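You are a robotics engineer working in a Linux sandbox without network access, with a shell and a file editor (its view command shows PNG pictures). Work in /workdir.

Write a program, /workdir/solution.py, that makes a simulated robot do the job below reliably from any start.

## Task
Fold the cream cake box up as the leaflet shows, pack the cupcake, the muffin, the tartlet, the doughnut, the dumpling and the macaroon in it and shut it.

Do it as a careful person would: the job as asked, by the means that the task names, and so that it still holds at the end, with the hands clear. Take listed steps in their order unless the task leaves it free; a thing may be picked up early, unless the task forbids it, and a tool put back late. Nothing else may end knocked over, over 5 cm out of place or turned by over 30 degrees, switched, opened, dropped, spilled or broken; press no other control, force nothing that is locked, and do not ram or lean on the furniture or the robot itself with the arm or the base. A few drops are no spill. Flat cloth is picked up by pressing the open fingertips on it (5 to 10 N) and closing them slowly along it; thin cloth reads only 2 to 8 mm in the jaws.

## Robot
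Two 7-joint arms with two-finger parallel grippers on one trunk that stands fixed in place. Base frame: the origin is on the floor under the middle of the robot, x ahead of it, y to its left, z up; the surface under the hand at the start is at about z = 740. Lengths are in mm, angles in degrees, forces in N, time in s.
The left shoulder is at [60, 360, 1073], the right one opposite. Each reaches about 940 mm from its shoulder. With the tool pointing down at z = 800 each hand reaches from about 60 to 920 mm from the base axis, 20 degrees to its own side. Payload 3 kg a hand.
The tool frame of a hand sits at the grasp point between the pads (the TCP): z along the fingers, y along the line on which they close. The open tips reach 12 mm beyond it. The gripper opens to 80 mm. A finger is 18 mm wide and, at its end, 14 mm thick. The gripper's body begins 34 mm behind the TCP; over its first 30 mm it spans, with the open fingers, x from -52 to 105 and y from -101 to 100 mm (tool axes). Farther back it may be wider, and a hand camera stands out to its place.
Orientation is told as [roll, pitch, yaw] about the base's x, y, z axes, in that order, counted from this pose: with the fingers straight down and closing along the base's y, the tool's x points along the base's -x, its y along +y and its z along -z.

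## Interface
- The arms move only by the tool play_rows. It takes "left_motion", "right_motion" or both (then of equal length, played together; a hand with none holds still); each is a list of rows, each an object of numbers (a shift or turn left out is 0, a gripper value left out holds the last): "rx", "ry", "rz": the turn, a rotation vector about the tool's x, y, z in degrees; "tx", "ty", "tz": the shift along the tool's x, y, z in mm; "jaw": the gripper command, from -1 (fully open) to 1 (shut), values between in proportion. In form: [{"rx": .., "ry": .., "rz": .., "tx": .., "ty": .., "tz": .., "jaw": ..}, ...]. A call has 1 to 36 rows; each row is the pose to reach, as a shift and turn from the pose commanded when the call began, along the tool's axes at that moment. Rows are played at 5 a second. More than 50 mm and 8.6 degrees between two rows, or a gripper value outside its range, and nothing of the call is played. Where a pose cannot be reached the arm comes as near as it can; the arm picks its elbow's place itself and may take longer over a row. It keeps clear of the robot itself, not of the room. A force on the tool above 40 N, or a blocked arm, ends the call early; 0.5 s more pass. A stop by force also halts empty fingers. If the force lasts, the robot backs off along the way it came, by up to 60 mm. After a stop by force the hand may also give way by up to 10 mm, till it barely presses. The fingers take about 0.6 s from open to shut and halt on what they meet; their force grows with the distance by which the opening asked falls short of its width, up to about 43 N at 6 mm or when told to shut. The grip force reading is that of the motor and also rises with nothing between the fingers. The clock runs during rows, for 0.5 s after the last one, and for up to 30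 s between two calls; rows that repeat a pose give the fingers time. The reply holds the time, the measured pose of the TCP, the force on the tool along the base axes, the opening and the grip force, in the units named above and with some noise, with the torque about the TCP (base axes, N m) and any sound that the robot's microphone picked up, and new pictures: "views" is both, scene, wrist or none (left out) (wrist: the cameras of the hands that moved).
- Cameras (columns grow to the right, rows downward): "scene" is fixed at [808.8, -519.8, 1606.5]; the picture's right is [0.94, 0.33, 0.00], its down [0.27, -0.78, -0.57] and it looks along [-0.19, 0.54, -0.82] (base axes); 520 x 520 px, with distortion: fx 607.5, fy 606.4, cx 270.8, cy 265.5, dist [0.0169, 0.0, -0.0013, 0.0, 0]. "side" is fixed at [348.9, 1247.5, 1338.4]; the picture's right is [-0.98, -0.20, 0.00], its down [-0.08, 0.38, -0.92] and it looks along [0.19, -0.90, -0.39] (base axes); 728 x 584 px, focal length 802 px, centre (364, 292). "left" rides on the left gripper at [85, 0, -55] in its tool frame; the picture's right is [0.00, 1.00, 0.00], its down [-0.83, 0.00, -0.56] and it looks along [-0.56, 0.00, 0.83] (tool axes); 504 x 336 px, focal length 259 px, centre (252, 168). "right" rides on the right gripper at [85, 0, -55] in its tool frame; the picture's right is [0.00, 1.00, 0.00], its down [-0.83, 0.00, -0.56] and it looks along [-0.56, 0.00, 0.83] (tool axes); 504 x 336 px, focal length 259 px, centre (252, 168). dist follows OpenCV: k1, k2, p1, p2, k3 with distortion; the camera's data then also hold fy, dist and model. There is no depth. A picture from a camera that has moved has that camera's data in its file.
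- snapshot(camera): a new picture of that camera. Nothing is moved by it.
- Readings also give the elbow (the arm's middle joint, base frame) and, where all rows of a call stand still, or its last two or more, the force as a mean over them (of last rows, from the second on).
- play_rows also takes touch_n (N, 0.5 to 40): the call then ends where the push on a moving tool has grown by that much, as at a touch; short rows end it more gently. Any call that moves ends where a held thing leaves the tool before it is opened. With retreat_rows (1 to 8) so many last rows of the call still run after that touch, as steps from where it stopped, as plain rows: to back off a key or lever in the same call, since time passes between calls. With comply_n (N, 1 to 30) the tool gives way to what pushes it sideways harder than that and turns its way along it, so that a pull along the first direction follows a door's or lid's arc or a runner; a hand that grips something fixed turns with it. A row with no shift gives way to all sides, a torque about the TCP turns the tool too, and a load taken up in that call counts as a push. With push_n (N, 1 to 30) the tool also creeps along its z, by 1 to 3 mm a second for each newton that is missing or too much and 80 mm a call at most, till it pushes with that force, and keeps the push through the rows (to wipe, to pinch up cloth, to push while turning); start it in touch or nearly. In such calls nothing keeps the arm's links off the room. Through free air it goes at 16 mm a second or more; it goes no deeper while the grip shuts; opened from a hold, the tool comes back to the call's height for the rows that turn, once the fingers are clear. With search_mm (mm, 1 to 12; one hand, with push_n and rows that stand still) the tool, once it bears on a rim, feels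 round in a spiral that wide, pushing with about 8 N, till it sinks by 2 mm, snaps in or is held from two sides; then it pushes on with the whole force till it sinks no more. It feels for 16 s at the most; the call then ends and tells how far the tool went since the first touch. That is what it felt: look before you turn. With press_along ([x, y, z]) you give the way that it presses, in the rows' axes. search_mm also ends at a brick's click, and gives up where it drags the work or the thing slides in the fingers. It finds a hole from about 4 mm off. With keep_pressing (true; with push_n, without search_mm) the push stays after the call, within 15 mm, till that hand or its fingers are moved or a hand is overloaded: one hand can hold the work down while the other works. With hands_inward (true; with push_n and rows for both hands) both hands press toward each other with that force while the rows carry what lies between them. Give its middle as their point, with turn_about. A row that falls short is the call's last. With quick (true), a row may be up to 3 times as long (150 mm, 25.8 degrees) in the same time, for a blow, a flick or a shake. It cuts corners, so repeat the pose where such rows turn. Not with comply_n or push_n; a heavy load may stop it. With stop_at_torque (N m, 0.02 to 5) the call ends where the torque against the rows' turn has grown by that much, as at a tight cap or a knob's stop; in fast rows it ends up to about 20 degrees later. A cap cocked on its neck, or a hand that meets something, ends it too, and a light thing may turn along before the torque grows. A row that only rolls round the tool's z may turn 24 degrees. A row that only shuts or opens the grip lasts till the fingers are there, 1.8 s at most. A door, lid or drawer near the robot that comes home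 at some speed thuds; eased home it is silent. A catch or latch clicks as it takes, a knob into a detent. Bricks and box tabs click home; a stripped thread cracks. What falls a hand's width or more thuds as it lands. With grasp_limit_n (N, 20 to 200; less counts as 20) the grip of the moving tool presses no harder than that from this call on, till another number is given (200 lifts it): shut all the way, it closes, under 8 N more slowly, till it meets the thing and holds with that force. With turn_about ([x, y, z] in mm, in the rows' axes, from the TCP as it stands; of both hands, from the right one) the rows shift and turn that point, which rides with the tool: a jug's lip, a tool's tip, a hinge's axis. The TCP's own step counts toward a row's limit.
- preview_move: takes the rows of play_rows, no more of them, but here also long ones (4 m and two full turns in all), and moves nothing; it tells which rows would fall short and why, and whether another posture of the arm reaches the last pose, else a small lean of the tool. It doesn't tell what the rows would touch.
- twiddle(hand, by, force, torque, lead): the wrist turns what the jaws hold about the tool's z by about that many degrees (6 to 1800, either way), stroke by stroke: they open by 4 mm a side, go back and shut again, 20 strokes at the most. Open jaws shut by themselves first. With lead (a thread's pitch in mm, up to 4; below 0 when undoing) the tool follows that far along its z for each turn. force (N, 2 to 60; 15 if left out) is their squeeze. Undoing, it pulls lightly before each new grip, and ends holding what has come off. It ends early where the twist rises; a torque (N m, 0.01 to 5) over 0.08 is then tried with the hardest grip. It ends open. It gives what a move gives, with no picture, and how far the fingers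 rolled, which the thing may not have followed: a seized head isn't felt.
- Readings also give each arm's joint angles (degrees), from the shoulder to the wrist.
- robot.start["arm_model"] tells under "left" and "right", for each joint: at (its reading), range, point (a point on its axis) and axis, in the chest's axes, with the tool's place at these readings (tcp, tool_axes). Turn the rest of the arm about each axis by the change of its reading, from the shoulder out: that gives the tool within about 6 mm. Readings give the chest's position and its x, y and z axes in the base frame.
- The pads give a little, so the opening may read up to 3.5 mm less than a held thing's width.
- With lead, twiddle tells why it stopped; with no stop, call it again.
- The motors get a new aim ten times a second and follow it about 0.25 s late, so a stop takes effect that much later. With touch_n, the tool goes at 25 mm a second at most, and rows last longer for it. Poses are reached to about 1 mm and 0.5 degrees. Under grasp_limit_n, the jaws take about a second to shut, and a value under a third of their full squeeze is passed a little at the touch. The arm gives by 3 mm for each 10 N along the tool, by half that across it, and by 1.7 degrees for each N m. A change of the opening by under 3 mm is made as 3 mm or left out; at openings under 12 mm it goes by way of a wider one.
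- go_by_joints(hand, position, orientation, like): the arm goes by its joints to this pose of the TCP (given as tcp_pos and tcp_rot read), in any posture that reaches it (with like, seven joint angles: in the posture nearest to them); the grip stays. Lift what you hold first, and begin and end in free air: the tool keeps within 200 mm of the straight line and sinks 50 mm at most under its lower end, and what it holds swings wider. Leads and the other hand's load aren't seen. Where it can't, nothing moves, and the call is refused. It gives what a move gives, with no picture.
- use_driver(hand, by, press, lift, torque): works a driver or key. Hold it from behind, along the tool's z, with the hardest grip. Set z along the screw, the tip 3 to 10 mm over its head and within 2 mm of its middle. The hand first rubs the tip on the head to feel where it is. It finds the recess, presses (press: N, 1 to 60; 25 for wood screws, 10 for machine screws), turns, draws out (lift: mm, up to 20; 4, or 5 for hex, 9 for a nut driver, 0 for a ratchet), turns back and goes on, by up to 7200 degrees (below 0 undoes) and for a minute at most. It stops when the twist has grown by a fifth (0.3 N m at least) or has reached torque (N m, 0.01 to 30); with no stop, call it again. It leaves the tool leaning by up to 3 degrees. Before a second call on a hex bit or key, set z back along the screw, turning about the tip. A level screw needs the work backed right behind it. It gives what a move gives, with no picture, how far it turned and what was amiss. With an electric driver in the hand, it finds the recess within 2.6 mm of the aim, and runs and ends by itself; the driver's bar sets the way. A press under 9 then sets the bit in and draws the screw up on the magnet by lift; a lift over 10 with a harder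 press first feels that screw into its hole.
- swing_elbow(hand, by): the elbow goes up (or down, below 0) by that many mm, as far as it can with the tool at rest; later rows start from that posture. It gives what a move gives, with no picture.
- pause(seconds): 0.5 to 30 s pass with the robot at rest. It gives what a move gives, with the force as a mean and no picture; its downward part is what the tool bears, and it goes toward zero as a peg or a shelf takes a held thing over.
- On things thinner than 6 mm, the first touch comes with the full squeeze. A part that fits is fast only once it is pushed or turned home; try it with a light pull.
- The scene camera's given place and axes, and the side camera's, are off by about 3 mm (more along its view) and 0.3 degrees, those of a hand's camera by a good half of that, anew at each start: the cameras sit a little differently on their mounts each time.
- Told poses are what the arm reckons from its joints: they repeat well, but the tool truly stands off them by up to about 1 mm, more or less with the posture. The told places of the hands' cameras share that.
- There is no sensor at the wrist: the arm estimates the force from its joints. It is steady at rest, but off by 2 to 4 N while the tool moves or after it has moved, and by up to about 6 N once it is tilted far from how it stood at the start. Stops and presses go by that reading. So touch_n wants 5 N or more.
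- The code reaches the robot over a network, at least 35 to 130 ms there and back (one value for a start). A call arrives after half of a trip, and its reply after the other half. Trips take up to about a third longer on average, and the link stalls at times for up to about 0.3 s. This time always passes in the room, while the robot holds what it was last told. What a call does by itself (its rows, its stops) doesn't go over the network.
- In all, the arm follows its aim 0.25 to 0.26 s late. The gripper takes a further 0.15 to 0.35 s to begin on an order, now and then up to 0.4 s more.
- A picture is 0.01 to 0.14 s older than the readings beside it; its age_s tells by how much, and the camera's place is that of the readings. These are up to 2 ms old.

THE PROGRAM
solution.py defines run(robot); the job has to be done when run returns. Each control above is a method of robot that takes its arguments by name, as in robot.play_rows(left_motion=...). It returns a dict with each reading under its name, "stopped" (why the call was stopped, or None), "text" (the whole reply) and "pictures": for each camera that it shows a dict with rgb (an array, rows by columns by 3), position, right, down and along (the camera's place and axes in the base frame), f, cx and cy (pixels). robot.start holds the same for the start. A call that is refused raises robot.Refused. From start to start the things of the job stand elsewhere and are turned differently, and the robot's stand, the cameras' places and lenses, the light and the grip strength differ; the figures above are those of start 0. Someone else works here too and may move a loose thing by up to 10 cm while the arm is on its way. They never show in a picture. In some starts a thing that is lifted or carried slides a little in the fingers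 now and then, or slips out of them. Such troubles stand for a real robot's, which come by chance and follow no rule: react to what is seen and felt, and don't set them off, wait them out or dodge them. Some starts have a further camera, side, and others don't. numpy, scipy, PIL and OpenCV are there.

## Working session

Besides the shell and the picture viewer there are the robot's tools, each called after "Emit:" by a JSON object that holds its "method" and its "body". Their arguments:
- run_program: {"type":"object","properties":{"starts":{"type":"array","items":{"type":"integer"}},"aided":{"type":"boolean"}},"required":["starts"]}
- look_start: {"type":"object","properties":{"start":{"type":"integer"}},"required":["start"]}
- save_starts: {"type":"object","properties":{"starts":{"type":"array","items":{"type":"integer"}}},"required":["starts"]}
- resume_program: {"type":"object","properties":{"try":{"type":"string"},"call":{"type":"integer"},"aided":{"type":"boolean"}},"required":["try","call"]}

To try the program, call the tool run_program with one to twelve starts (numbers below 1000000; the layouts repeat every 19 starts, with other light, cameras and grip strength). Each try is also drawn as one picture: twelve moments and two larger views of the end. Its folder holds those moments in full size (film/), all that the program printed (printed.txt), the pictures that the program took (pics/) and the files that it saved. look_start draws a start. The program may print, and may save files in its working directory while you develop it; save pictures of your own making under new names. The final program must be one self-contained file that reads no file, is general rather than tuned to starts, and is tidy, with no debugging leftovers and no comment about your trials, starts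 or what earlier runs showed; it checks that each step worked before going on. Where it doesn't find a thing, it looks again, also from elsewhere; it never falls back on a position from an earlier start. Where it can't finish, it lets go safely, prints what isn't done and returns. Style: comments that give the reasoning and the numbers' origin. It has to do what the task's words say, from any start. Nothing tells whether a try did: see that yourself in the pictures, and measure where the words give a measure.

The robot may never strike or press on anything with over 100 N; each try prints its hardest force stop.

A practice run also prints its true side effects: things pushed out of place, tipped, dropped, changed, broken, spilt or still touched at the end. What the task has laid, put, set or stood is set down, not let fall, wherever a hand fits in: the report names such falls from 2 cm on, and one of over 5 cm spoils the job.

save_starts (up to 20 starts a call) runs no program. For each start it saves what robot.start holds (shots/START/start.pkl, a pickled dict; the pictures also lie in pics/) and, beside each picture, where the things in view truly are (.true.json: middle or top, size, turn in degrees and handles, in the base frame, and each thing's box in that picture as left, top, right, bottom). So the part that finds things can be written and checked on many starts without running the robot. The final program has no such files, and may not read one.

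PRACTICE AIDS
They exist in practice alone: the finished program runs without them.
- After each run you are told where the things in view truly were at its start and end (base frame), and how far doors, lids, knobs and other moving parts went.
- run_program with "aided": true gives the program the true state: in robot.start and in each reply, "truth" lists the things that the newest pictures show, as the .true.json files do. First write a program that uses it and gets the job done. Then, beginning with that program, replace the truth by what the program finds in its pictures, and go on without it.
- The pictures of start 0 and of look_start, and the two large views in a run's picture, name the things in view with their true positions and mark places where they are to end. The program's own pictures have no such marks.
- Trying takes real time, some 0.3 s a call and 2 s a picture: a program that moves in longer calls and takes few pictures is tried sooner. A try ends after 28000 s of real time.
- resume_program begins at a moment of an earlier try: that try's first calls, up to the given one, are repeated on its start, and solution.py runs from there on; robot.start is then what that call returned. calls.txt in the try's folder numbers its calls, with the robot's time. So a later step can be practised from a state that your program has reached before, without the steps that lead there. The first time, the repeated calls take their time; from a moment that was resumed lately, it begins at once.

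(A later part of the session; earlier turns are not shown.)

View /workdir/dev/a.png

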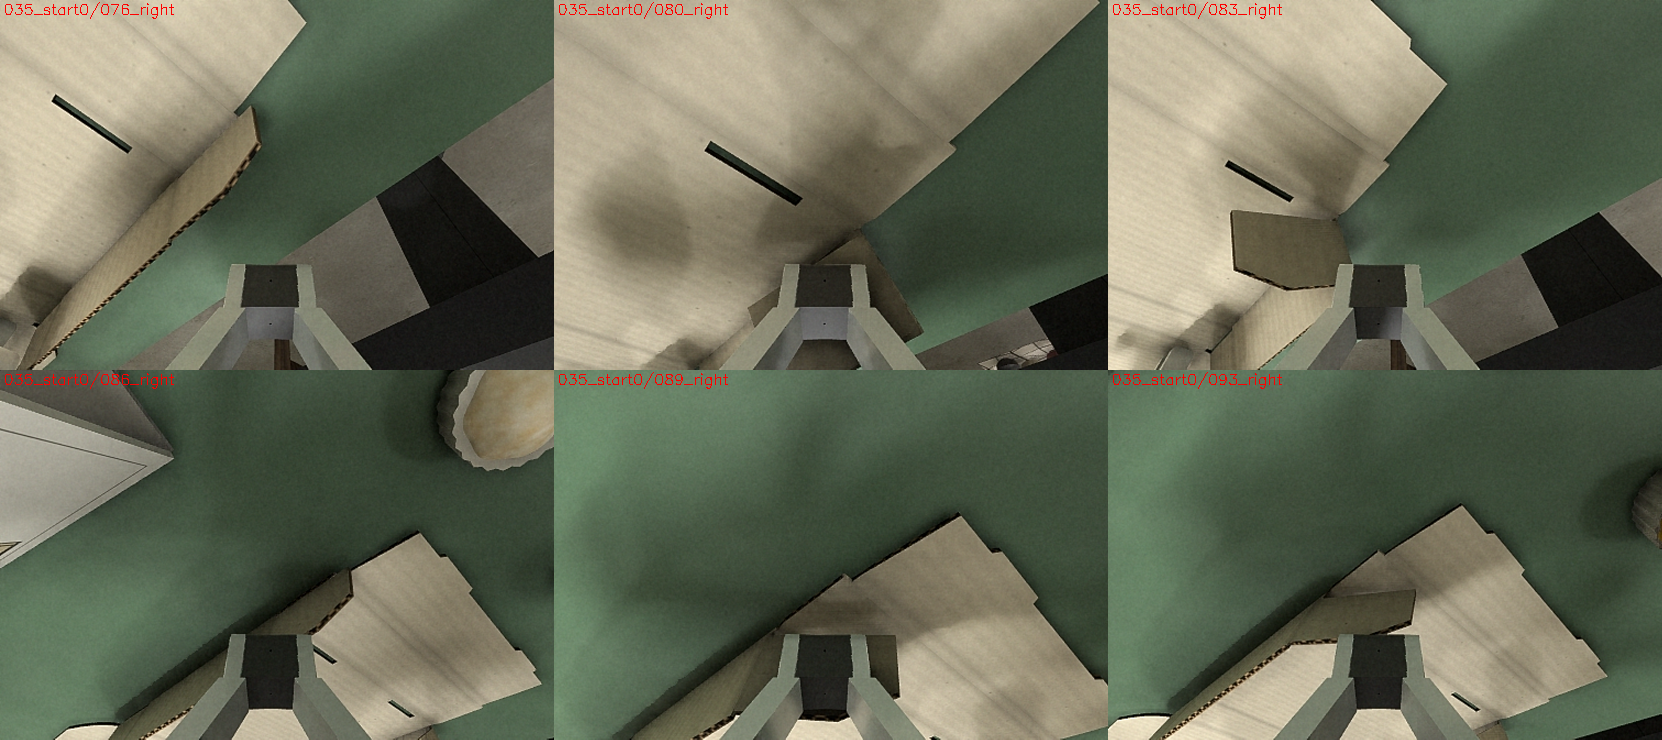

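```bash
cd /workdir; ls -la . src dev; wc -l src/* dev/*.py
```

```text
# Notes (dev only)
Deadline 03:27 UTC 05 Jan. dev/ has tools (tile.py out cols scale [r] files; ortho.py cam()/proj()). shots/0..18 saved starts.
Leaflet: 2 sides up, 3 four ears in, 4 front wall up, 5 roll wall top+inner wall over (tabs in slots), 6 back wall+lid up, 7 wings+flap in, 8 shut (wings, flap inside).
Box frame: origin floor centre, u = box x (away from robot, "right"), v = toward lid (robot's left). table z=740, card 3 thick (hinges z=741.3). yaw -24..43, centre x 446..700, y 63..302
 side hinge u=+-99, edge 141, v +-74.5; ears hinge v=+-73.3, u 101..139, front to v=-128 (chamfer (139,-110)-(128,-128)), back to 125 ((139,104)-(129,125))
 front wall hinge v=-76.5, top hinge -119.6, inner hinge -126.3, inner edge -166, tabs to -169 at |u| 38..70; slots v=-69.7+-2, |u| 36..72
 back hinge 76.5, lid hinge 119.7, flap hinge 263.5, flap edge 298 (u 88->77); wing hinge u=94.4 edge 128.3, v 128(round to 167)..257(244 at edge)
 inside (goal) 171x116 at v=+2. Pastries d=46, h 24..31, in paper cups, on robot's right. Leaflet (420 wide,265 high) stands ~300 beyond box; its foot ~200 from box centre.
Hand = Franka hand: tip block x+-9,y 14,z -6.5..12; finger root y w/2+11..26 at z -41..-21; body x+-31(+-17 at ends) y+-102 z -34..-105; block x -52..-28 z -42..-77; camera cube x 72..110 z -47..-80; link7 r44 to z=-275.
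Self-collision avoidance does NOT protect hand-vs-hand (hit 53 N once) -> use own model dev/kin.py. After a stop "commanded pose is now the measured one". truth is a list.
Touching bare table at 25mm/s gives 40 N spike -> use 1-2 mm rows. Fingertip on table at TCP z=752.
Top view (dev/top.py): leaflet can be 45 mm from right side; pastries 10 mm from front tabs or beside right side (start 2); table edge 0-120 mm from left side.
When a row falls short (self-collision margin ~42 mm in my sphere model) commanded pose becomes the reached one.
Exp: closed finger x-face pushing edge 8N + lift => slips (only 3 deg). Blank creeps under one-point hold.
Right arm reach (vertical tool) ~800 from its shoulder (60,-360): often can't reach far/back part of box -> prefer ONE-hand methods.
.:
total 76
drwxr-xr-x  8 agent agent  4096 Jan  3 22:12 .
drwxr-xr-x 22 root  root   4096 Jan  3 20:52 ..
drwxr-xr-x  2 agent agent  4096 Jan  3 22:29 dev
drwxr-xr-x  2 agent agent  4096 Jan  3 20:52 pics
drwxr-xr-x 36 agent agent  4096 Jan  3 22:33 runs
drwxr-xr-x 21 agent agent  4096 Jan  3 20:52 shots
-rw-r--r--  1 agent agent 35954 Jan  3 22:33 solution.py
drwxr-xr-x  2 agent agent  4096 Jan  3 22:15 src
drwxr-xr-x  3 agent agent  4096 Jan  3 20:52 start0

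dev:
total 10248
drwxr-xr-x 2 agent agent    4096 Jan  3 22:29 .
drwxr-xr-x 8 agent agent    4096 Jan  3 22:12 ..
-rw-r--r-- 1 agent agent 1709846 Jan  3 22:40 a.png
-rw-r--r-- 1 agent agent 1566682 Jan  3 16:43 b.png
-rw-r--r-- 1 agent agent 2602651 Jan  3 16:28 c.png
-rw-r--r-- 1 agent agent     602 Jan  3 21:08 crop.py
-rw-r--r-- 1 agent agent    2002 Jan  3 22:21 dry.py
-rw-r--r-- 1 agent agent     694 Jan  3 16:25 e1.py
-rw-r--r-- 1 agent agent     732 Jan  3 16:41 e2.py
-rw-r--r-- 1 agent agent    1706 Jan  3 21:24 e3.py
-rw-r--r-- 1 agent agent    1542 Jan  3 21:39 e4.py
-rw-r--r-- 1 agent agent    1303 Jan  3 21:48 e5.py
-rw-r--r-- 1 agent agent     238 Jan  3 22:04 e6.py
-rw-r--r-- 1 agent agent     950 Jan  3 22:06 e7.py
-rw-r--r-- 1 agent agent    2050 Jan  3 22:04 exp.py
-rw-r--r-- 1 agent agent    2955 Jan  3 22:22 harness.py
-rw-r--r-- 1 agent agent    3426 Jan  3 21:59 kin.py
-rw-r--r-- 1 agent agent    5474 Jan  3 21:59 lib0.py
-rw-r--r-- 1 agent agent     819 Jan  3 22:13 mk.py
-rw-r--r-- 1 agent agent      62 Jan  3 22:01 mk.sh
-rw-r--r-- 1 agent agent 4366849 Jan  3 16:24 mont.png
-rw-r--r-- 1 agent agent     917 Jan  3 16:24 mont.py
-rw-r--r-- 1 agent agent    1540 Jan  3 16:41 ortho.py
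-rw-r--r-- 1 agent agent  134777 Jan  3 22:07 prev.pkl
-rw-r--r-- 1 agent agent     921 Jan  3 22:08 t.py
-rw-r--r-- 1 agent agent     719 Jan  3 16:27 tile.py
-rw-r--r-- 1 agent agent     815 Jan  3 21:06 top.py
-rw-r--r-- 1 agent agent     348 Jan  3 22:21 x1.py
-rw-r--r-- 1 agent agent     909 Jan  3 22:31 x2.py

src:
total 48
drwxr-xr-x 2 agent agent  4096 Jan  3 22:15 .
drwxr-xr-x 8 agent agent  4096 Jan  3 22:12 ..
-rw-r--r-- 1 agent agent  1150 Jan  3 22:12 a_head.py
-rw-r--r-- 1 agent agent  3874 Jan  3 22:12 b_box.py
-rw-r--r-- 1 agent agent  9654 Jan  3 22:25 c_arm.py
-rw-r--r-- 1 agent agent  6570 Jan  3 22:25 e_plan.py
-rw-r--r-- 1 agent agent 11331 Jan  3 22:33 f_fold.py
   49 src/a_head.py
   87 src/b_box.py
  187 src/c_arm.py
  143 src/e_plan.py
  216 src/f_fold.py
   10 dev/crop.py
   39 dev/dry.py
   13 dev/e1.py
   17 dev/e2.py
   31 dev/e3.py
   28 dev/e4.py
   23 dev/e5.py
    7 dev/e6.py
   14 dev/e7.py
   34 dev/exp.py
   47 dev/harness.py
   67 dev/kin.py
   95 dev/lib0.py
   11 dev/mk.py
   16 dev/mont.py
   28 dev/ortho.py
   17 dev/t.py
   16 dev/tile.py
   14 dev/top.py
    9 dev/x1.py
   15 dev/x2.py
 1233 total
```

```bash
cd /workdir; cat src/a_head.py src/b_box.py src/c_arm.py
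```

```text
"""Fold the cake box, pack the six pastries and shut the lid."""
from collections import namedtuple
from functools import lru_cache
from itertools import product

import cv2
import numpy as np
from scipy.spatial.transform import Rotation

HANDS = ('left', 'right')
OTHER = {'left': 'right', 'right': 'left'}
UP = np.array([0.0, 0.0, 1.0])
DOWNWARD = np.diag([-1.0, 1.0, -1.0])      # the tool's axes at roll, pitch and yaw 0
TABLE = 740.0

Pose = namedtuple('Pose', 'p R w')         # TCP, tool axes as columns, opening of the jaws


class GiveUp(Exception):
    """A step has failed for good."""


def unit(v):
    v = np.asarray(v, float)
    return v / max(np.linalg.norm(v), 1e-12)


def cos_sin(degrees):
    return np.cos(np.radians(degrees)), np.sin(np.radians(degrees))


def bearing(v):
    return np.degrees(np.arctan2(v[1], v[0]))


def wrap(degrees):
    return (degrees + 180) % 360 - 180


def turn(axis, degrees):
    x, y, z = unit(axis)
    c, s = cos_sin(degrees)
    K = np.array([[0, -z, y], [z, 0, -x], [-y, x, 0]])
    return np.eye(3) + s * K + (1 - c) * K @ K


def shifted(pose, by):
    return pose._replace(p=pose.p + by)


# ---------------------------------------------------------------------------- the box
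# Box frame: the origin is on the table under the middle of the floor, v points to the lid,
# u to the right side (away from the robot), z up. The cut is measured off the flat blank.
CARD = 2.8
Panel = namedtuple('Panel', 'parent hinge out length outline')


def make_panels():
    panels = {}

    def add(name, parent, hinge, out, length, outline):
        panels[name] = Panel(parent, np.r_[hinge, CARD / 2], np.r_[out, 0.0], length, np.array(outline, float))

    def across(half):
        return half + [(-u, v) for u, v in reversed(half)]

    add('floor', None, (0, 0), (0, 1), 0, across([(99, -76.5), (99, 76.5)]))
    add('front wall', 'floor', (0, -76.5), (0, -1), 43.1, across([(99, -119.6), (99, -76.5)]))
    add('wall top', 'front wall', (0, -119.6), (0, -1), 6.7, across([(96, -126.3), (96, -119.6)]))
    add('inner wall', 'wall top', (0, -126.3), (0, -1), 39.7, across([(93, -166), (93, -126.3)]))
    add('back wall', 'floor', (0, 76.5), (0, 1), 43.2, across([(99, 76.5), (99, 119.7)]))
    add('lid', 'back wall', (0, 119.7), (0, 1), 143.8, across([(94.4, 119.7), (94.4, 263.5)]))
    add('lid flap', 'lid', (0, 263.5), (0, 1), 34.5, across([(88, 263.5), (77, 298)]))
    for side, s in (('left', -1), ('right', 1)):
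        def mirror(outline):
            return [(s * u, v) for u, v in outline][::s]
        add(side + ' side', 'floor', (s * 99, 0), (s, 0), 42,
            mirror([(99, -74.5), (141, -74.5), (141, 74.5), (99, 74.5)]))
        add(side + ' front ear', side + ' side', (s * 120, -73.3), (0, -1), 54.7,
            mirror([(101, -73.3), (101, -128), (128, -128), (139, -110), (139, -73.3)]))
        add(side + ' back ear', side + ' side', (s * 120, 73.3), (0, 1), 51.7,
            mirror([(101, 73.3), (139, 73.3), (139, 104), (129, 125), (101, 125)]))
        add(side + ' lid wing', 'lid', (s * 94.4, 205), (s, 0), 33.9,
            mirror([(94.4, 128), (108, 132), (121, 146), (128.3, 167), (128.3, 244), (94.4, 257)]))
    return panels


PANELS = make_panels()


def along_outline(outline, spacing):
    """Points at about that spacing round a closed outline."""
    return np.vstack([np.linspace(a, b, int(np.linalg.norm(b - a) / spacing) + 1, endpoint=False)
                      for a, b in zip(outline, np.roll(outline, -1, 0))])


class Box:
    """Where the box lies and how far each crease is folded."""

    def __init__(self, x, y, yaw, angles=None):
        self.origin = np.array([x, y, TABLE])
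        self.yaw = yaw
        self.axes = turn(UP, yaw)
        self.angles = dict(angles or dict.fromkeys(PANELS, 0.0))

    def bent(self, angles):
        return Box(*self.origin[:2], self.yaw, {**self.angles, **angles})

    def point(self, u, v, z=0.0):
        return self.origin + self.axes @ [u, v, z]

    def local(self, p):
        return (p - self.origin) @ self.axes

    def frame(self, name):
        """Turn and shift that take a panel from the flat blank to the base frame."""
        panel = PANELS[name]
        if panel.parent is None:
            return self.axes, self.origin
        R, t = self.frame(panel.parent)
        fold = turn([panel.out[1], -panel.out[0], 0], self.angles[name])
        return R @ fold, t + R @ (panel.hinge - fold @ panel.hinge)

    def crease(self, name):
        """A crease's middle, the way in which its panel points when flat, and the way in which it folds."""
        panel = PANELS[name]
        R, t = self.frame(panel.parent)
        return R @ panel.hinge + t, R @ panel.out, R[:, 2]

    def place(self, name, flat, z=CARD / 2):
        R, t = self.frame(name)
        return np.c_[flat, np.full(len(flat), z)] @ R.T + t

    def rim(self, spacing=10):
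        return np.vstack([self.place(name, along_outline(panel.outline, spacing)) for name, panel in PANELS.items()])


# ---------------------------------------------------------------------------- hands and arms
TIP = 12.0             # the fingertips' end along the tool's z
HALF_FINGER = 8.75     # half a finger's width
FINGER = 14.0          # a fingertip's thickness
# The hand as boxes (x, y and z from-to in tool axes): body, plug, camera with its arm, wrist.
BODY = [(-31, 31, -45, 45, -105, -34), (-26, 26, -80, 80, -105, -34), (-20, 20, -102, 102, -110, -34),
        (-52, -28, -22, 22, -77, -42), (72, 110, -16, 16, -80, -47), (30, 75, -7, 7, -95, -65),
        (-44, 44, -44, 44, -230, -105), (-45, 0, 40, 80, -150, -105), (-12, 12, -84, -44, -126, -105)]
# The whole arm as spheres: on the hand (x, y, z, radius), on the forearm, which bulges to one
# side (back from the wrist, sideways, radius), and two at the elbow.
HAND_BALLS = np.array([(0, y, -72, 42) for y in (-72, -25, 25, 72)] + [(90, 0, -63, 28), (0, -45, -10, 28), (0, 45, -10, 28)]
                      + [(0, 0, z, 47) for z in (-140, -175, -210, -245)])
FOREARM_BALLS = np.array([(0, -9, 52), (0, 35, 52), (0, 82, 50), (50, 95, 34), (95, 88, 32), (140, 80, 32),
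                          (180, 50, 44), (220, 0, 56), (275, 0, 56), (330, 0, 56)])
RADII = np.r_[HAND_BALLS[:, 3], FOREARM_BALLS[:, 2], 62, 62]


def hand_boxes(opening, fingers=True):
    """Middles and half sizes of the boxes that make up a hand."""
    boxes = list(BODY)
    for a, b, top, end in ((0, FINGER, -7, TIP), (5, 22, -21, -7), (11, 26, -41, -21)) if fingers else ():
        a, b = a + opening / 2, b + opening / 2
        boxes += [(-9, 9, a, b, top, end), (-9, 9, -b, -a, top, end)]
    boxes = np.array(boxes, float).reshape(-1, 3, 2)
    return boxes.mean(2), np.diff(boxes)[..., 0] / 2


@lru_cache(None)
def hand_skin(opening):
    points = []
    for middle, half in zip(*hand_boxes(opening)):
        grid = np.stack(np.meshgrid(*[np.linspace(-1, 1, int(h / 9) + 2) for h in half]), -1).reshape(-1, 3)
        points.append(middle + grid[(abs(grid) == 1).any(1)] * half)
    return np.vstack(points)


def hand_points(pose):
    return hand_skin(round(pose.w)) @ pose.R.T + pose.p


def hand_gap(pose, points, fingers=True):
    """Least distance from a hand to some points; 60 stands for anything more."""
    local = (points - pose.p) @ pose.R
    local = local[(abs(local - [30, 0, -110]) < [142, 162, 182]).all(1)]
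    if not len(local):
        return 60.0
    middle, half = hand_boxes(pose.w, fingers)
    d = abs(local[:, None] - middle) - half
    return min(60.0, (np.linalg.norm(np.maximum(d, 0), axis=2) + np.minimum(d.max(2), 0)).min())


def lean_and_yaw(R):
    """An orientation as a yaw followed by a lean (a level rotation vector)."""
    axis = np.array([R[1, 2], -R[0, 2], 0])
    lean = unit(axis) * np.arctan2(np.linalg.norm(axis), -R[2, 2])
    return lean, bearing(-(Rotation.from_rotvec(-lean).as_matrix() @ R)[:, 0])


class Arm:
    """One arm's kinematics after robot.start['arm_model'], for many poses at once."""

    def __init__(self, start, hand):
        model = start['arm_model'][hand]
        axes, origin = np.array(start['chest axes']).T, np.array(start['chest position'])
        self.at, self.range = np.radians(model['at']), np.radians(model['range'])
        self.points = np.array(model['point']) @ axes.T + origin
        self.axes = np.array([unit(axes @ a) for a in model['axis']])
        self.tool = Pose(axes @ model['tcp'] + origin, axes @ np.array(model['tool_axes']).T, 80)
        self.shoulder = self.points[0]

    def forward(self, q):
        R, t = np.tile(np.eye(3), (len(q), 1, 1)), np.zeros((len(q), 3))
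        points, axes = [], []
        for i, (point, axis) in enumerate(zip(self.points, self.axes)):
            points.append(R @ point + t)
            axes.append(R @ axis)
            R = R @ Rotation.from_rotvec(np.outer(q[:, i] - self.at[i], axis)).as_matrix()
            t = points[-1] - R @ point
        return R @ self.tool.p + t, R @ self.tool.R, np.stack(points, 1), np.stack(axes, 1)

    def yaw(self, pose):
        """A pose's yaw, counted the way round that the last joint can go."""
        middle = bearing(pose.p - self.shoulder) + np.sign(self.axes[6, 2]) * np.degrees(self.range[6].mean())
        return middle + wrap(lean_and_yaw(pose.R)[1] - middle)

    def solve(self, poses, joints):
        """For each pose: whether it is in reach with 4 degrees to spare, and the arm's spheres there."""
        p, R = np.array([pose.p for pose in poses]), np.array([pose.R for pose in poses])
        q = np.tile(np.radians(joints), (len(p), 1))
        tcp, tool, _, _ = self.forward(q[:1])
        now = Pose(tcp[0], tool[0], 0)
        swing = np.radians(bearing((p - self.shoulder).T) - bearing(now.p - self.shoulder))
        q[:, 0] += np.sign(self.axes[0, 2]) * swing
        q[:, 6] += np.sign(self.axes[6, 2]) * (np.radians(np.array([self.yaw(x) for x in poses]) - self.yaw(now)) - swing)
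        low, high = (self.range + np.radians([4, -4])).T
        low[3] = np.radians(36)            # the arm is stretched out at 27 degrees
        for _ in range(30):
            tcp, tool, points, axes = self.forward(q)
            error = np.c_[(p - tcp) / 300, Rotation.from_matrix(R @ tool.transpose(0, 2, 1)).as_rotvec()]
            size = np.linalg.norm(error, axis=1)
            J = np.concatenate([np.cross(axes, tcp[:, None] - points) / 300, axes], 2)
            error *= np.minimum(1, 0.3 / (size + 1e-9))[:, None]
            step = J @ np.linalg.solve(J.transpose(0, 2, 1) @ J + 2e-3 * np.eye(6), error[..., None])
            q = np.clip(q + step[..., 0], low, high)
        wrist, elbow = points[:, 5], points[:, 3]
        back = axes[:, 4] * np.sign((axes[:, 4] * (elbow - wrist)).sum(1))[:, None]
        spheres = ([tcp + tool @ ball[:3] for ball in HAND_BALLS]
                   + [wrist + a * back - b * axes[:, 5] for a, b, _ in FOREARM_BALLS]
                   + [elbow + k * axes[:, 3] for k in (-50, 50)])
        return size < 0.003, np.stack(spheres, 1)

    def give(self, p, force):
        """How far past its true place the tool must be aimed to exert this force (mm per N, as felt)."""
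        R = turn(UP, bearing(p - self.shoulder))
        return R @ np.array([[0.3, 0, 0.17], [0, 0.55, 0], [0.17, 0, 0.5]]) @ R.T @ force


def arm_gap(a, b):
    """Least distance between two arms' spheres; leading axes are kept."""
    d = np.linalg.norm(a[..., :, None, :] - b[..., None, :, :], axis=-1)
    d[..., :9, :9] = np.inf                # hand against hand is left to the finer boxes
    return (d - RADII[:, None] - RADII).min((-1, -2))


class Motion:
    """Plays poses given in the base frame and keeps track of what is commanded."""

    def __init__(self, robot):
        self.robot = robot
        self.reply = robot.start
        self.arms = {hand: Arm(robot.start, hand) for hand in HANDS}
        self.aim = {hand: self.pose(hand) for hand in HANDS}

    def pose(self, hand):
        R = Rotation.from_euler('xyz', self.reply[hand + '_tcp_rot'], degrees=True).as_matrix() @ DOWNWARD
        return Pose(np.array(self.reply[hand + '_tcp_pos'], float), R, self.reply[hand + '_grip_width'])

    def force(self, hand):
        return np.array(self.reply[hand + '_wrist_force'], float)

    def solve(self, hand, poses):
        return self.arms[hand].solve(poses, self.reply[hand + '_joint angles'])

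    def rows(self, hand, way, step):
        """Cuts a way into rows of at most `step` mm and 8 degrees."""
        arm, rows, a = self.arms[hand], [], self.aim[hand]
        for b in way:
            leans = np.array([lean_and_yaw(x.R)[0] for x in (a, b)])
            yaws = np.array([arm.yaw(a), arm.yaw(b)])
            angle = np.hypot(np.degrees(np.linalg.norm(leans[1] - leans[0])), yaws[1] - yaws[0])
            n = int(np.ceil(max(np.linalg.norm(b.p - a.p) / step, angle / 7, 1) - 1e-6))
            for k in np.arange(1, n + 1) / n:
                mix = np.array([1 - k, k])
                R = Rotation.from_rotvec(mix @ leans).as_matrix() @ turn(UP, mix @ yaws) @ DOWNWARD
                rows.append(Pose(a.p + k * (b.p - a.p), R, b.w))
            a = b
        return rows

    def play(self, rows, **options):
        """Plays rows for one hand or both. False if the call was stopped or a row fell short."""
        count = max(map(len, rows.values()))
        rows = {hand: list(poses) + [poses[-1]] * (count - len(poses)) for hand, poses in rows.items()}
        for first in range(0, count, 36):
            motion = {}
            for hand, poses in rows.items():
                base, motion[hand + '_motion'] = self.aim[hand], []
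                for pose in poses[first:first + 36]:
                    values = np.r_[(pose.p - base.p) @ base.R,
                                   Rotation.from_matrix(base.R.T @ pose.R).as_rotvec(degrees=True),
                                   np.clip(1 - pose.w / 40, -1, 1)]
                    motion[hand + '_motion'].append(dict(zip(('tx', 'ty', 'tz', 'rx', 'ry', 'rz', 'jaw'), values.tolist())))
            self.reply = self.robot.play_rows(**motion, **options)
            short = self.reply['stopped'] or 'out of reach' in self.reply['text']
            for hand, poses in rows.items():
                last = poses[first:first + 36][-1]
                self.aim[hand] = self.pose(hand)._replace(w=last.w) if short else last
            if short:
                return False
        return True

    def move(self, hand, way, step=45, **options):
        return self.play({hand: self.rows(hand, way, step)}, **options)

    def wait(self, seconds):
        self.reply = self.robot.pause(seconds=seconds)
```

```bash
cd /workdir; cat src/e_plan.py src/f_fold.py
```

```text
# ---------------------------------------------------------------------------- keeping clear
Option = namedtuple('Option', 'hand poses cost how')    # one way to do a stroke; it begins at poses[0]
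ARM_ROOM = 22          # the elbows' places are foreseen only roughly
HAND_ROOM = 14
THING_ROOM = 6


def upright(yaw, pitch=0):
    """The tool with level jaws; a pitch above 0 raises its camera."""
    return turn(UP, yaw) @ DOWNWARD @ turn([0, 1, 0], pitch)


def tip_at(point, R, opening, across=0.0):
    """The pose that puts the lowest edge of the fingertips at a point, `across` from their middle."""
    x = -HALF_FINGER * np.sign(np.round(R[2, 0], 2))
    return Pose(point - R @ [x, across, TIP], R, opening)


def at_height(pose, z):
    return shifted(pose, UP * (z - pose.p[2]))


def crossing(a, b):
    """A cost for hands that pass over to each other's side, where they bar each other's way."""
    left, right = (a, b) if a.hand == 'left' else (b, a)
    return max(0, right.poses[0].p[1] - left.poses[0].p[1] + 20) / 25


class Planner(Motion):
    """Chooses among poses, and finds ways to them, so that nothing is touched but the work."""

    def __init__(self, robot):
        super().__init__(robot)
        self.box = None
        self.things = np.zeros((0, 3))      # points on whatever else stands on the table

    def standing(self, boxes=None):
        rim = np.vstack([box.rim() for box in boxes or [self.box]])
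        return rim[rim[:, 2] > TABLE + 7]

    def effort(self, hand, pose):
        arm = self.arms[hand]
        return abs(arm.yaw(pose) - arm.yaw(self.aim[hand])) / 200 + np.linalg.norm(pose.p - self.aim[hand].p) / 600

    def in_reach(self, options):
        """The options that are in reach, and their arms' spheres."""
        kept, spheres = [], []
        for hand in HANDS:
            own = [option for option in options if option.hand == hand]
            if own:
                ok, arm = self.solve(hand, [pose for option in own for pose in option.poses])
                ok = ok.reshape(len(own), -1).all(1)
                kept += [option._replace(cost=option.cost + self.effort(hand, option.poses[0]))
                         for option, good in zip(own, ok) if good]
                spheres += list(arm.reshape(len(own), -1, *arm.shape[1:])[ok])
        return kept, spheres

    def clear_of_things(self, options):
        kept = []
        for option in options:
            gap = min(hand_gap(pose, self.things) for pose in option.poses)
            if gap > THING_ROOM:
                kept.append(option._replace(cost=option.cost + max(0, 20 - gap) / 5))
        return kept

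    def pair(self, strokes, holds, pair_cost, walls):
        """The cheapest stroke and hold that get along with each other, or None."""
        strokes, stroke_arms = self.in_reach(self.clear_of_things(strokes))
        holds, hold_arms = self.in_reach(holds)
        ranked = []
        for i, stroke in enumerate(strokes):
            others = [j for j, hold in enumerate(holds) if hold.hand != stroke.hand]
            if not others:
                continue
            gaps = arm_gap(stroke_arms[i][None], np.array([hold_arms[j] for j in others])).min(1)
            ranked += [(stroke.cost + holds[j].cost + pair_cost(stroke, holds[j]) + crossing(stroke, holds[j])
                        + max(0, 60 - gap) / 12, i, j) for j, gap in zip(others, gaps) if gap > ARM_ROOM]
        skins, best = {}, (np.inf, None)
        for cost, i, j in sorted(ranked):
            if cost >= best[0]:
                break
            if j not in skins:
                pose = holds[j].poses[0]
                free = hand_gap(pose, walls) > 3 and hand_gap(pose, self.things) > HAND_ROOM
                skins[j] = hand_points(pose) if free else None
            if skins[j] is not None:
                gap = min(hand_gap(pose, skins[j]) for pose in strokes[i].poses)
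                cost += max(0, 30 - gap) / 8
                if gap > HAND_ROOM and cost < best[0]:
                    best = cost, (strokes[i], holds[j])
        return best[1]

    def margins(self, hand, poses):
        """For each pose, by how much it has more room than it needs."""
        other = self.pose(OTHER[hand])
        ok, arm = self.solve(hand, poses)
        room = arm_gap(arm, self.solve(OTHER[hand], [other])[1]) - ARM_ROOM
        skin, things = hand_points(other), np.vstack([self.things, self.standing()])
        for i, pose in enumerate(poses):
            room[i] = min(room[i], hand_gap(pose, skin) - HAND_ROOM, hand_gap(pose, things) - THING_ROOM)
        return np.where(ok, room, -100)

    def route(self, hand, goal):
        """Rows to a pose: straight if there is room, else over the top or round the arm's own side."""
        start = self.aim[hand]
        best = -np.inf, None
        for side, rise in sorted(product((0, 0.3, 0.6, 1), (0, 50, 110, 190)), key=lambda k: 400 * k[0] + k[1]):
            z = max(start.p[2], goal.p[2]) + rise
            a, b = at_height(start, z), at_height(goal, z)
            home = self.home(hand).p
            way = [a] + [at_height(shifted(x, side * (home - x.p)), z) for x in (a, b)] + [b, goal]
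            way = [x for x, before in zip(way, [start] + way) if np.any(x.p != before.p) or x.R is not before.R]
            rows = self.rows(hand, way or [goal], 45)
            room = self.margins(hand, [start] + rows)
            if room[1:].min() > best[0]:
                best = room[1:].min(), rows
            if best[0] >= min(15, room[0] - 1, room[-1] - 1):
                break
        return best

    def home(self, hand):
        """A place to wait, ahead of the arm's own shoulder and higher than the open lid."""
        x, y, _ = self.arms[hand].shoulder
        return Pose(np.array([x + 370, 1.15 * y, TABLE + 280]), DOWNWARD, self.aim[hand].w)

    def travel(self, hand, goal, make_room=True):
        room, rows = self.route(hand, goal)
        if room < 0 and make_room:
            self.park(OTHER[hand])
            room, rows = self.route(hand, goal)
        if room < -6:
            raise GiveUp(f'there is no free way for the {hand} hand')
        if not self.play({hand: rows}):
            raise GiveUp(f'the {hand} hand was stopped on its way')

    def park(self, hand, like=None):
        home = self.home(hand)
        like = like or self.aim[hand]
        arm = self.arms[hand]
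        yaw = arm.yaw(like) - bearing(like.p - arm.shoulder) + bearing(home.p - arm.shoulder)
        self.travel(hand, home._replace(R=upright(0.85 * yaw)), make_room=False)


# ---------------------------------------------------------------------------- folding
HOVER = 62             # fingertips this high pass over the walls
PRESS = 28             # N with which one hand pins the card while the other folds
BITE = 21              # N on a card's edge; the pad's friction then lifts it against a fresh crease
SPAN = 76              # opening at which one pad works an edge while the other finger rests behind the crease


def overbend(rest):
    """Creases keep 63 % of the bend beyond their first 7 degrees, if it is held for some seconds."""
    return rest / 0.63 + 7.4


class Edge:
    """Poses for one pad at the free edge of a panel whose crease lies on the table."""

    def __init__(self, box, name, length, along, flip, pitch):
        middle, self.out, _ = box.crease(name)
        self.hinge = middle + along * np.cross(UP, self.out)
        self.length, self.flip, self.pitch = length, flip, pitch

    def ray(self, angle):
        c, s = cos_sin(angle)
        return c * self.out + s * UP

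    def pad(self, point, roll=0.0, opening=SPAN):
        y, z = self.flip * self.ray(roll), self.ray(roll - 90)
        R = np.column_stack([np.cross(y, z), y, z]) @ turn([0, 1, 0], self.pitch)
        return tip_at(point, R, opening, self.flip * opening / 2)

    def at(self, r, z, roll=0.0, opening=SPAN):
        """The pad's lower edge r outside the crease and z over the table."""
        return self.pad(self.hinge + r * self.out + (z - CARD / 2) * UP, roll, opening)

    def riding(self, angle):
        """The roll that keeps the other finger down on the card while the edge is up by that angle."""
        height = self.length * cos_sin(angle)[1] - CARD
        return np.clip(np.degrees(height / (SPAN + FINGER)), -2, 11 if self.length < SPAN else 0)

    def rising(self, angle):
        return self.pad(self.hinge + self.length * self.ray(angle), self.riding(angle))


class Folder(Planner):
    def __init__(self, robot):
        super().__init__(robot)
        self.holder = None

    def holds(self, moving):
        """Ways to pin the card with both fingertips on panels that lie flat and stay so."""
        box, rows = self.box, [-52, -18, 18, 52]
        if 'back wall' not in moving and abs(box.angles['back wall']) < 10:
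            rows += [100, 145, 190, 235]
        options = []
        for hand, u, v, yaw, pitch in product(HANDS, (-80, -62, 0, 62, 80), rows, range(0, 360, 30), (-17, 0, 20, 35)):
            pose = tip_at(box.point(u, v, CARD), upright(box.yaw + yaw, pitch), 0)
            options.append(Option(hand, [pose], 1 + abs(pitch) / 40, (u, v)))
        if self.holder:
            options.append(self.holder._replace(cost=0))
        return options

    def let_go(self):
        if self.holder:
            hand, self.holder = self.holder.hand, None
            here = self.pose(hand)._replace(w=self.aim[hand].w)
            self.play({hand: self.rows(hand, [here], 5) + [shifted(here, UP * z) for z in (4, 25, HOVER)]})

    def pin(self, hold, then):
        """Sets the holding hand down; the other one keeps out of the way, ready for the pose `then`."""
        if self.holder and hold.poses is self.holder.poses:
            return
        self.let_go()
        hand, pose = hold.hand, hold.poses[0]
        above = shifted(pose, UP * HOVER)
        if self.margins(hand, [above, pose]).min() < 5:
            self.park(OTHER[hand], then)
        self.travel(hand, above)
        sink = self.arms[hand].give(pose.p, -PRESS * UP)
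        self.play({hand: [shifted(pose, UP * z) for z in (25, 6, 3)]
                   + [shifted(pose, sink * k) for k in np.linspace(0, 1, 7)]})
        self.holder = hold

    def set_up(self, strokes, moving, pair_cost):
        """Pins the card and brings the other hand to the start of the best stroke."""
        boxes = [self.box.bent({name: self.box.angles[name] + k * (angle - self.box.angles[name])
                                for name, angle in moving.items()}) for k in (0, 0.5, 0.75, 1)]
        choice = self.pair(strokes, self.holds(moving), pair_cost, self.standing(boxes))
        if choice is None:
            raise GiveUp('the hands find no room at the ' + next(iter(moving)))
        stroke, hold = choice
        self.pin(hold, stroke.poses[0])
        self.travel(stroke.hand, stroke.poses[0], make_room=False)
        return stroke

    def lift_edge(self, hand, edge):
        """Presses a pad against the edge of a flat panel and takes it up, past the crease's yield."""
        arm, length, roll = self.arms[hand], edge.length, edge.riding(0)
        self.play({hand: [edge.at(length + 5, z, roll) for z in (35, 12, 5, 3, 1.5, 0, -1.5)]})
        # The table, or the other finger on the card, has stopped the hand: that height is the true one.
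        ground = self.pose(hand).p[2] - edge.at(length, 0, roll).p[2]
        for r in (-2, -5, -8):
            self.move(hand, [edge.at(length + r, ground, roll)], 2)
            if (self.pose(hand).p - self.aim[hand].p) @ edge.out > 1:
                break
        # Both arms are springy, so they lean toward each other until the force is there.
        holder, pinned = OTHER[hand], self.aim[OTHER[hand]]
        line = (pinned.p - edge.hinge - length * edge.out) * [1, 1, 0]
        line /= -line @ edge.out
        for _ in range(4):
            missing = BITE - self.force(hand) @ edge.out
            if missing < 2.5:
                break
            goals = {h: shifted(self.aim[h], self.arms[h].give(self.aim[h].p, f) + 0.1 * f)
                     for h, f in ((hand, missing * line), (holder, -missing * line))}
            self.play({h: self.rows(h, [goal], 2.5) for h, goal in goals.items()})
        lean = self.aim[hand].p - edge.rising(0).p
        way = []
        for angle, share in ((5, 1), (11, 1), (17, 1), (23, 1), (30, 0.9), (37, 0.7), (44, 0.5), (50, 0.3)):
            pose = shifted(edge.rising(angle), lean)
            change = BITE * (share * (line + edge.out - edge.ray(angle)) - line)
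            way.append(shifted(pose, arm.give(pose.p, change)))
        self.play({hand: way, holder: [self.aim[holder]] * 5 + self.rows(holder, [pinned], 4)})
        self.see(hand)
        self.move(hand, [edge.at(length - 2, 0.65 * length), edge.at(length + 9, 0.55 * length)], 8)

    def break_crease(self, name, length, places):
        """Gets a flat panel up so far that it stays off the table."""
        strokes = []
        for hand, along, flip, pitch in product(HANDS, places, (1, -1), (-16, -8, 0, 10, 20)):
            edge = Edge(self.box, name, length, along, flip, pitch)
            poses = [edge.at(length + 5, HOVER), edge.at(length + 5, 0), edge.rising(50)]
            strokes.append(Option(hand, poses, abs(pitch) / 15, (along, flip, pitch)))
        middle, out, _ = self.box.crease(name)
        across = np.cross(UP, out)

        def pair_cost(stroke, hold):
            # The push has to aim at the holding hand, or the card swivels; a slanting push wastes friction.
            line = hold.poses[0].p - middle - length * out - stroke.how[0] * across
            return (line @ across / (line @ out) / 0.2) ** 2

        stroke = self.set_up(strokes, {name: 50}, pair_cost)
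        self.see(stroke.hand)
        for _ in range(5):
            self.lift_edge(stroke.hand, Edge(self.box, name, length, *stroke.how))
            self.see(stroke.hand)
            if self.box.angles[name] > 12:
                return
        raise GiveUp(f'the {name} does not come up')

    def behind(self, name, length, along, R, angle, clear=0.0):
        """Shut fingertips behind a rising panel: below its edge at first, on its outer face beyond upright."""
        middle, out, _ = self.box.crease(name)
        c, s = cos_sin(angle)
        corners = np.array(list(product((-HALF_FINGER, HALF_FINGER), (-FINGER, FINGER), (TIP,)))) @ R.T
        if angle <= 90:
            r, z = length * c + CARD / 2 * s - np.interp(angle, (30, 70), (3, 0)), max(length * s - 11, 2)
            lead = (corners - 10 * R[:, 2]) @ out
            offset = (r + clear - lead.min()) * out + (z - corners[:, 2].min()) * UP
        else:
            face = s * out - c * UP
            lead = corners[np.argsort(corners @ face)[:2]]
            offset = (length - 10) * (c * out + s * UP) + (CARD / 2 + clear) * face - lead[0]
            offset -= (offset @ np.cross(UP, out)) * np.cross(UP, out)
        return Pose(middle + along * np.cross(UP, out) + offset, R, 0)

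    def push_over(self, name, places, peak):
        """Bends a panel that stands off the table to that angle and holds it there while the crease sets."""
        length, start = PANELS[name].length, self.box.angles[name]
        strokes = []
        for hand, along, yaw, pitch in product(HANDS, places, range(0, 360, 90), (-12, 0, 15)):
            how = name, length, along, upright(self.box.yaw + yaw, pitch)
            first = self.behind(*how, start, 9)
            poses = [at_height(first, TABLE + HOVER + TIP), first, self.behind(*how, peak)]
            strokes.append(Option(hand, poses, abs(pitch) / 8, how))
        across = np.cross(UP, self.box.crease(name)[1])
        hand, _, _, how = self.set_up(strokes, {name: peak},
                                      lambda a, b: ((a.poses[1].p - b.poses[0].p) @ across / 80) ** 2)
        self.see(hand)
        self.play({hand: self.rows(hand, [self.behind(*how, start, 9)], 20)
                   + [self.behind(*how, start, 4)] + [self.behind(*how, a) for a in np.linspace(start, peak, 13)]})
        way = [self.behind(*how, a) for a in np.linspace(peak, 95, 4)[1:]] + [self.behind(*how, 70, 6)]
        self.see(hand)
        self.wait(5)
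        self.move(hand, way + [at_height(way[-1], TABLE + HOVER + TIP)], 20)
        self.see(hand)

    def ear_pose(self, name, R, angle, clear=0.0):
        """Shut fingertips against an ear's outer face, halfway up the wall and 34 mm from its crease."""
        middle, out, inward = self.box.crease(name)
        c, s = cos_sin(angle)
        inward = unit(inward * [1, 1, 0])
        ray, face = c * out + s * inward, s * out - c * inward
        half = abs(face @ R[:, :2]) @ [HALF_FINGER, FINGER]
        point = middle + 34 * ray + (half + CARD / 2 + clear) * face
        return Pose(point - TIP * R[:, 2], R, 0)

    def fold_ear(self, name):
        peak = overbend(82)
        strokes = []
        for hand, yaw, pitch in product(HANDS, range(0, 360, 45), (-12, 0, 15)):
            R = upright(self.box.yaw + yaw, pitch)
            start = self.ear_pose(name, R, 0, 14)
            poses = [at_height(start, TABLE + HOVER + TIP), start, self.ear_pose(name, R, 70), self.ear_pose(name, R, peak)]
            strokes.append(Option(hand, poses, abs(pitch) / 15, R))
        stroke = self.set_up(strokes, {name: peak}, lambda a, b: np.linalg.norm(a.poses[1].p - b.poses[0].p) / 300)
        hand, R = stroke.hand, stroke.how
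        self.see(hand)
        self.move(hand, [self.ear_pose(name, R, 0, 14)], 20)
        self.move(hand, [self.ear_pose(name, R, a) for a in np.linspace(0, peak, 12)], 14)
        back = self.ear_pose(name, R, 70, 4)
        way = [self.ear_pose(name, R, 105), back, at_height(back, TABLE + HOVER + TIP)]
        self.see(hand)
        self.wait(4)
        self.move(hand, way, 20)
        self.see(hand)
```

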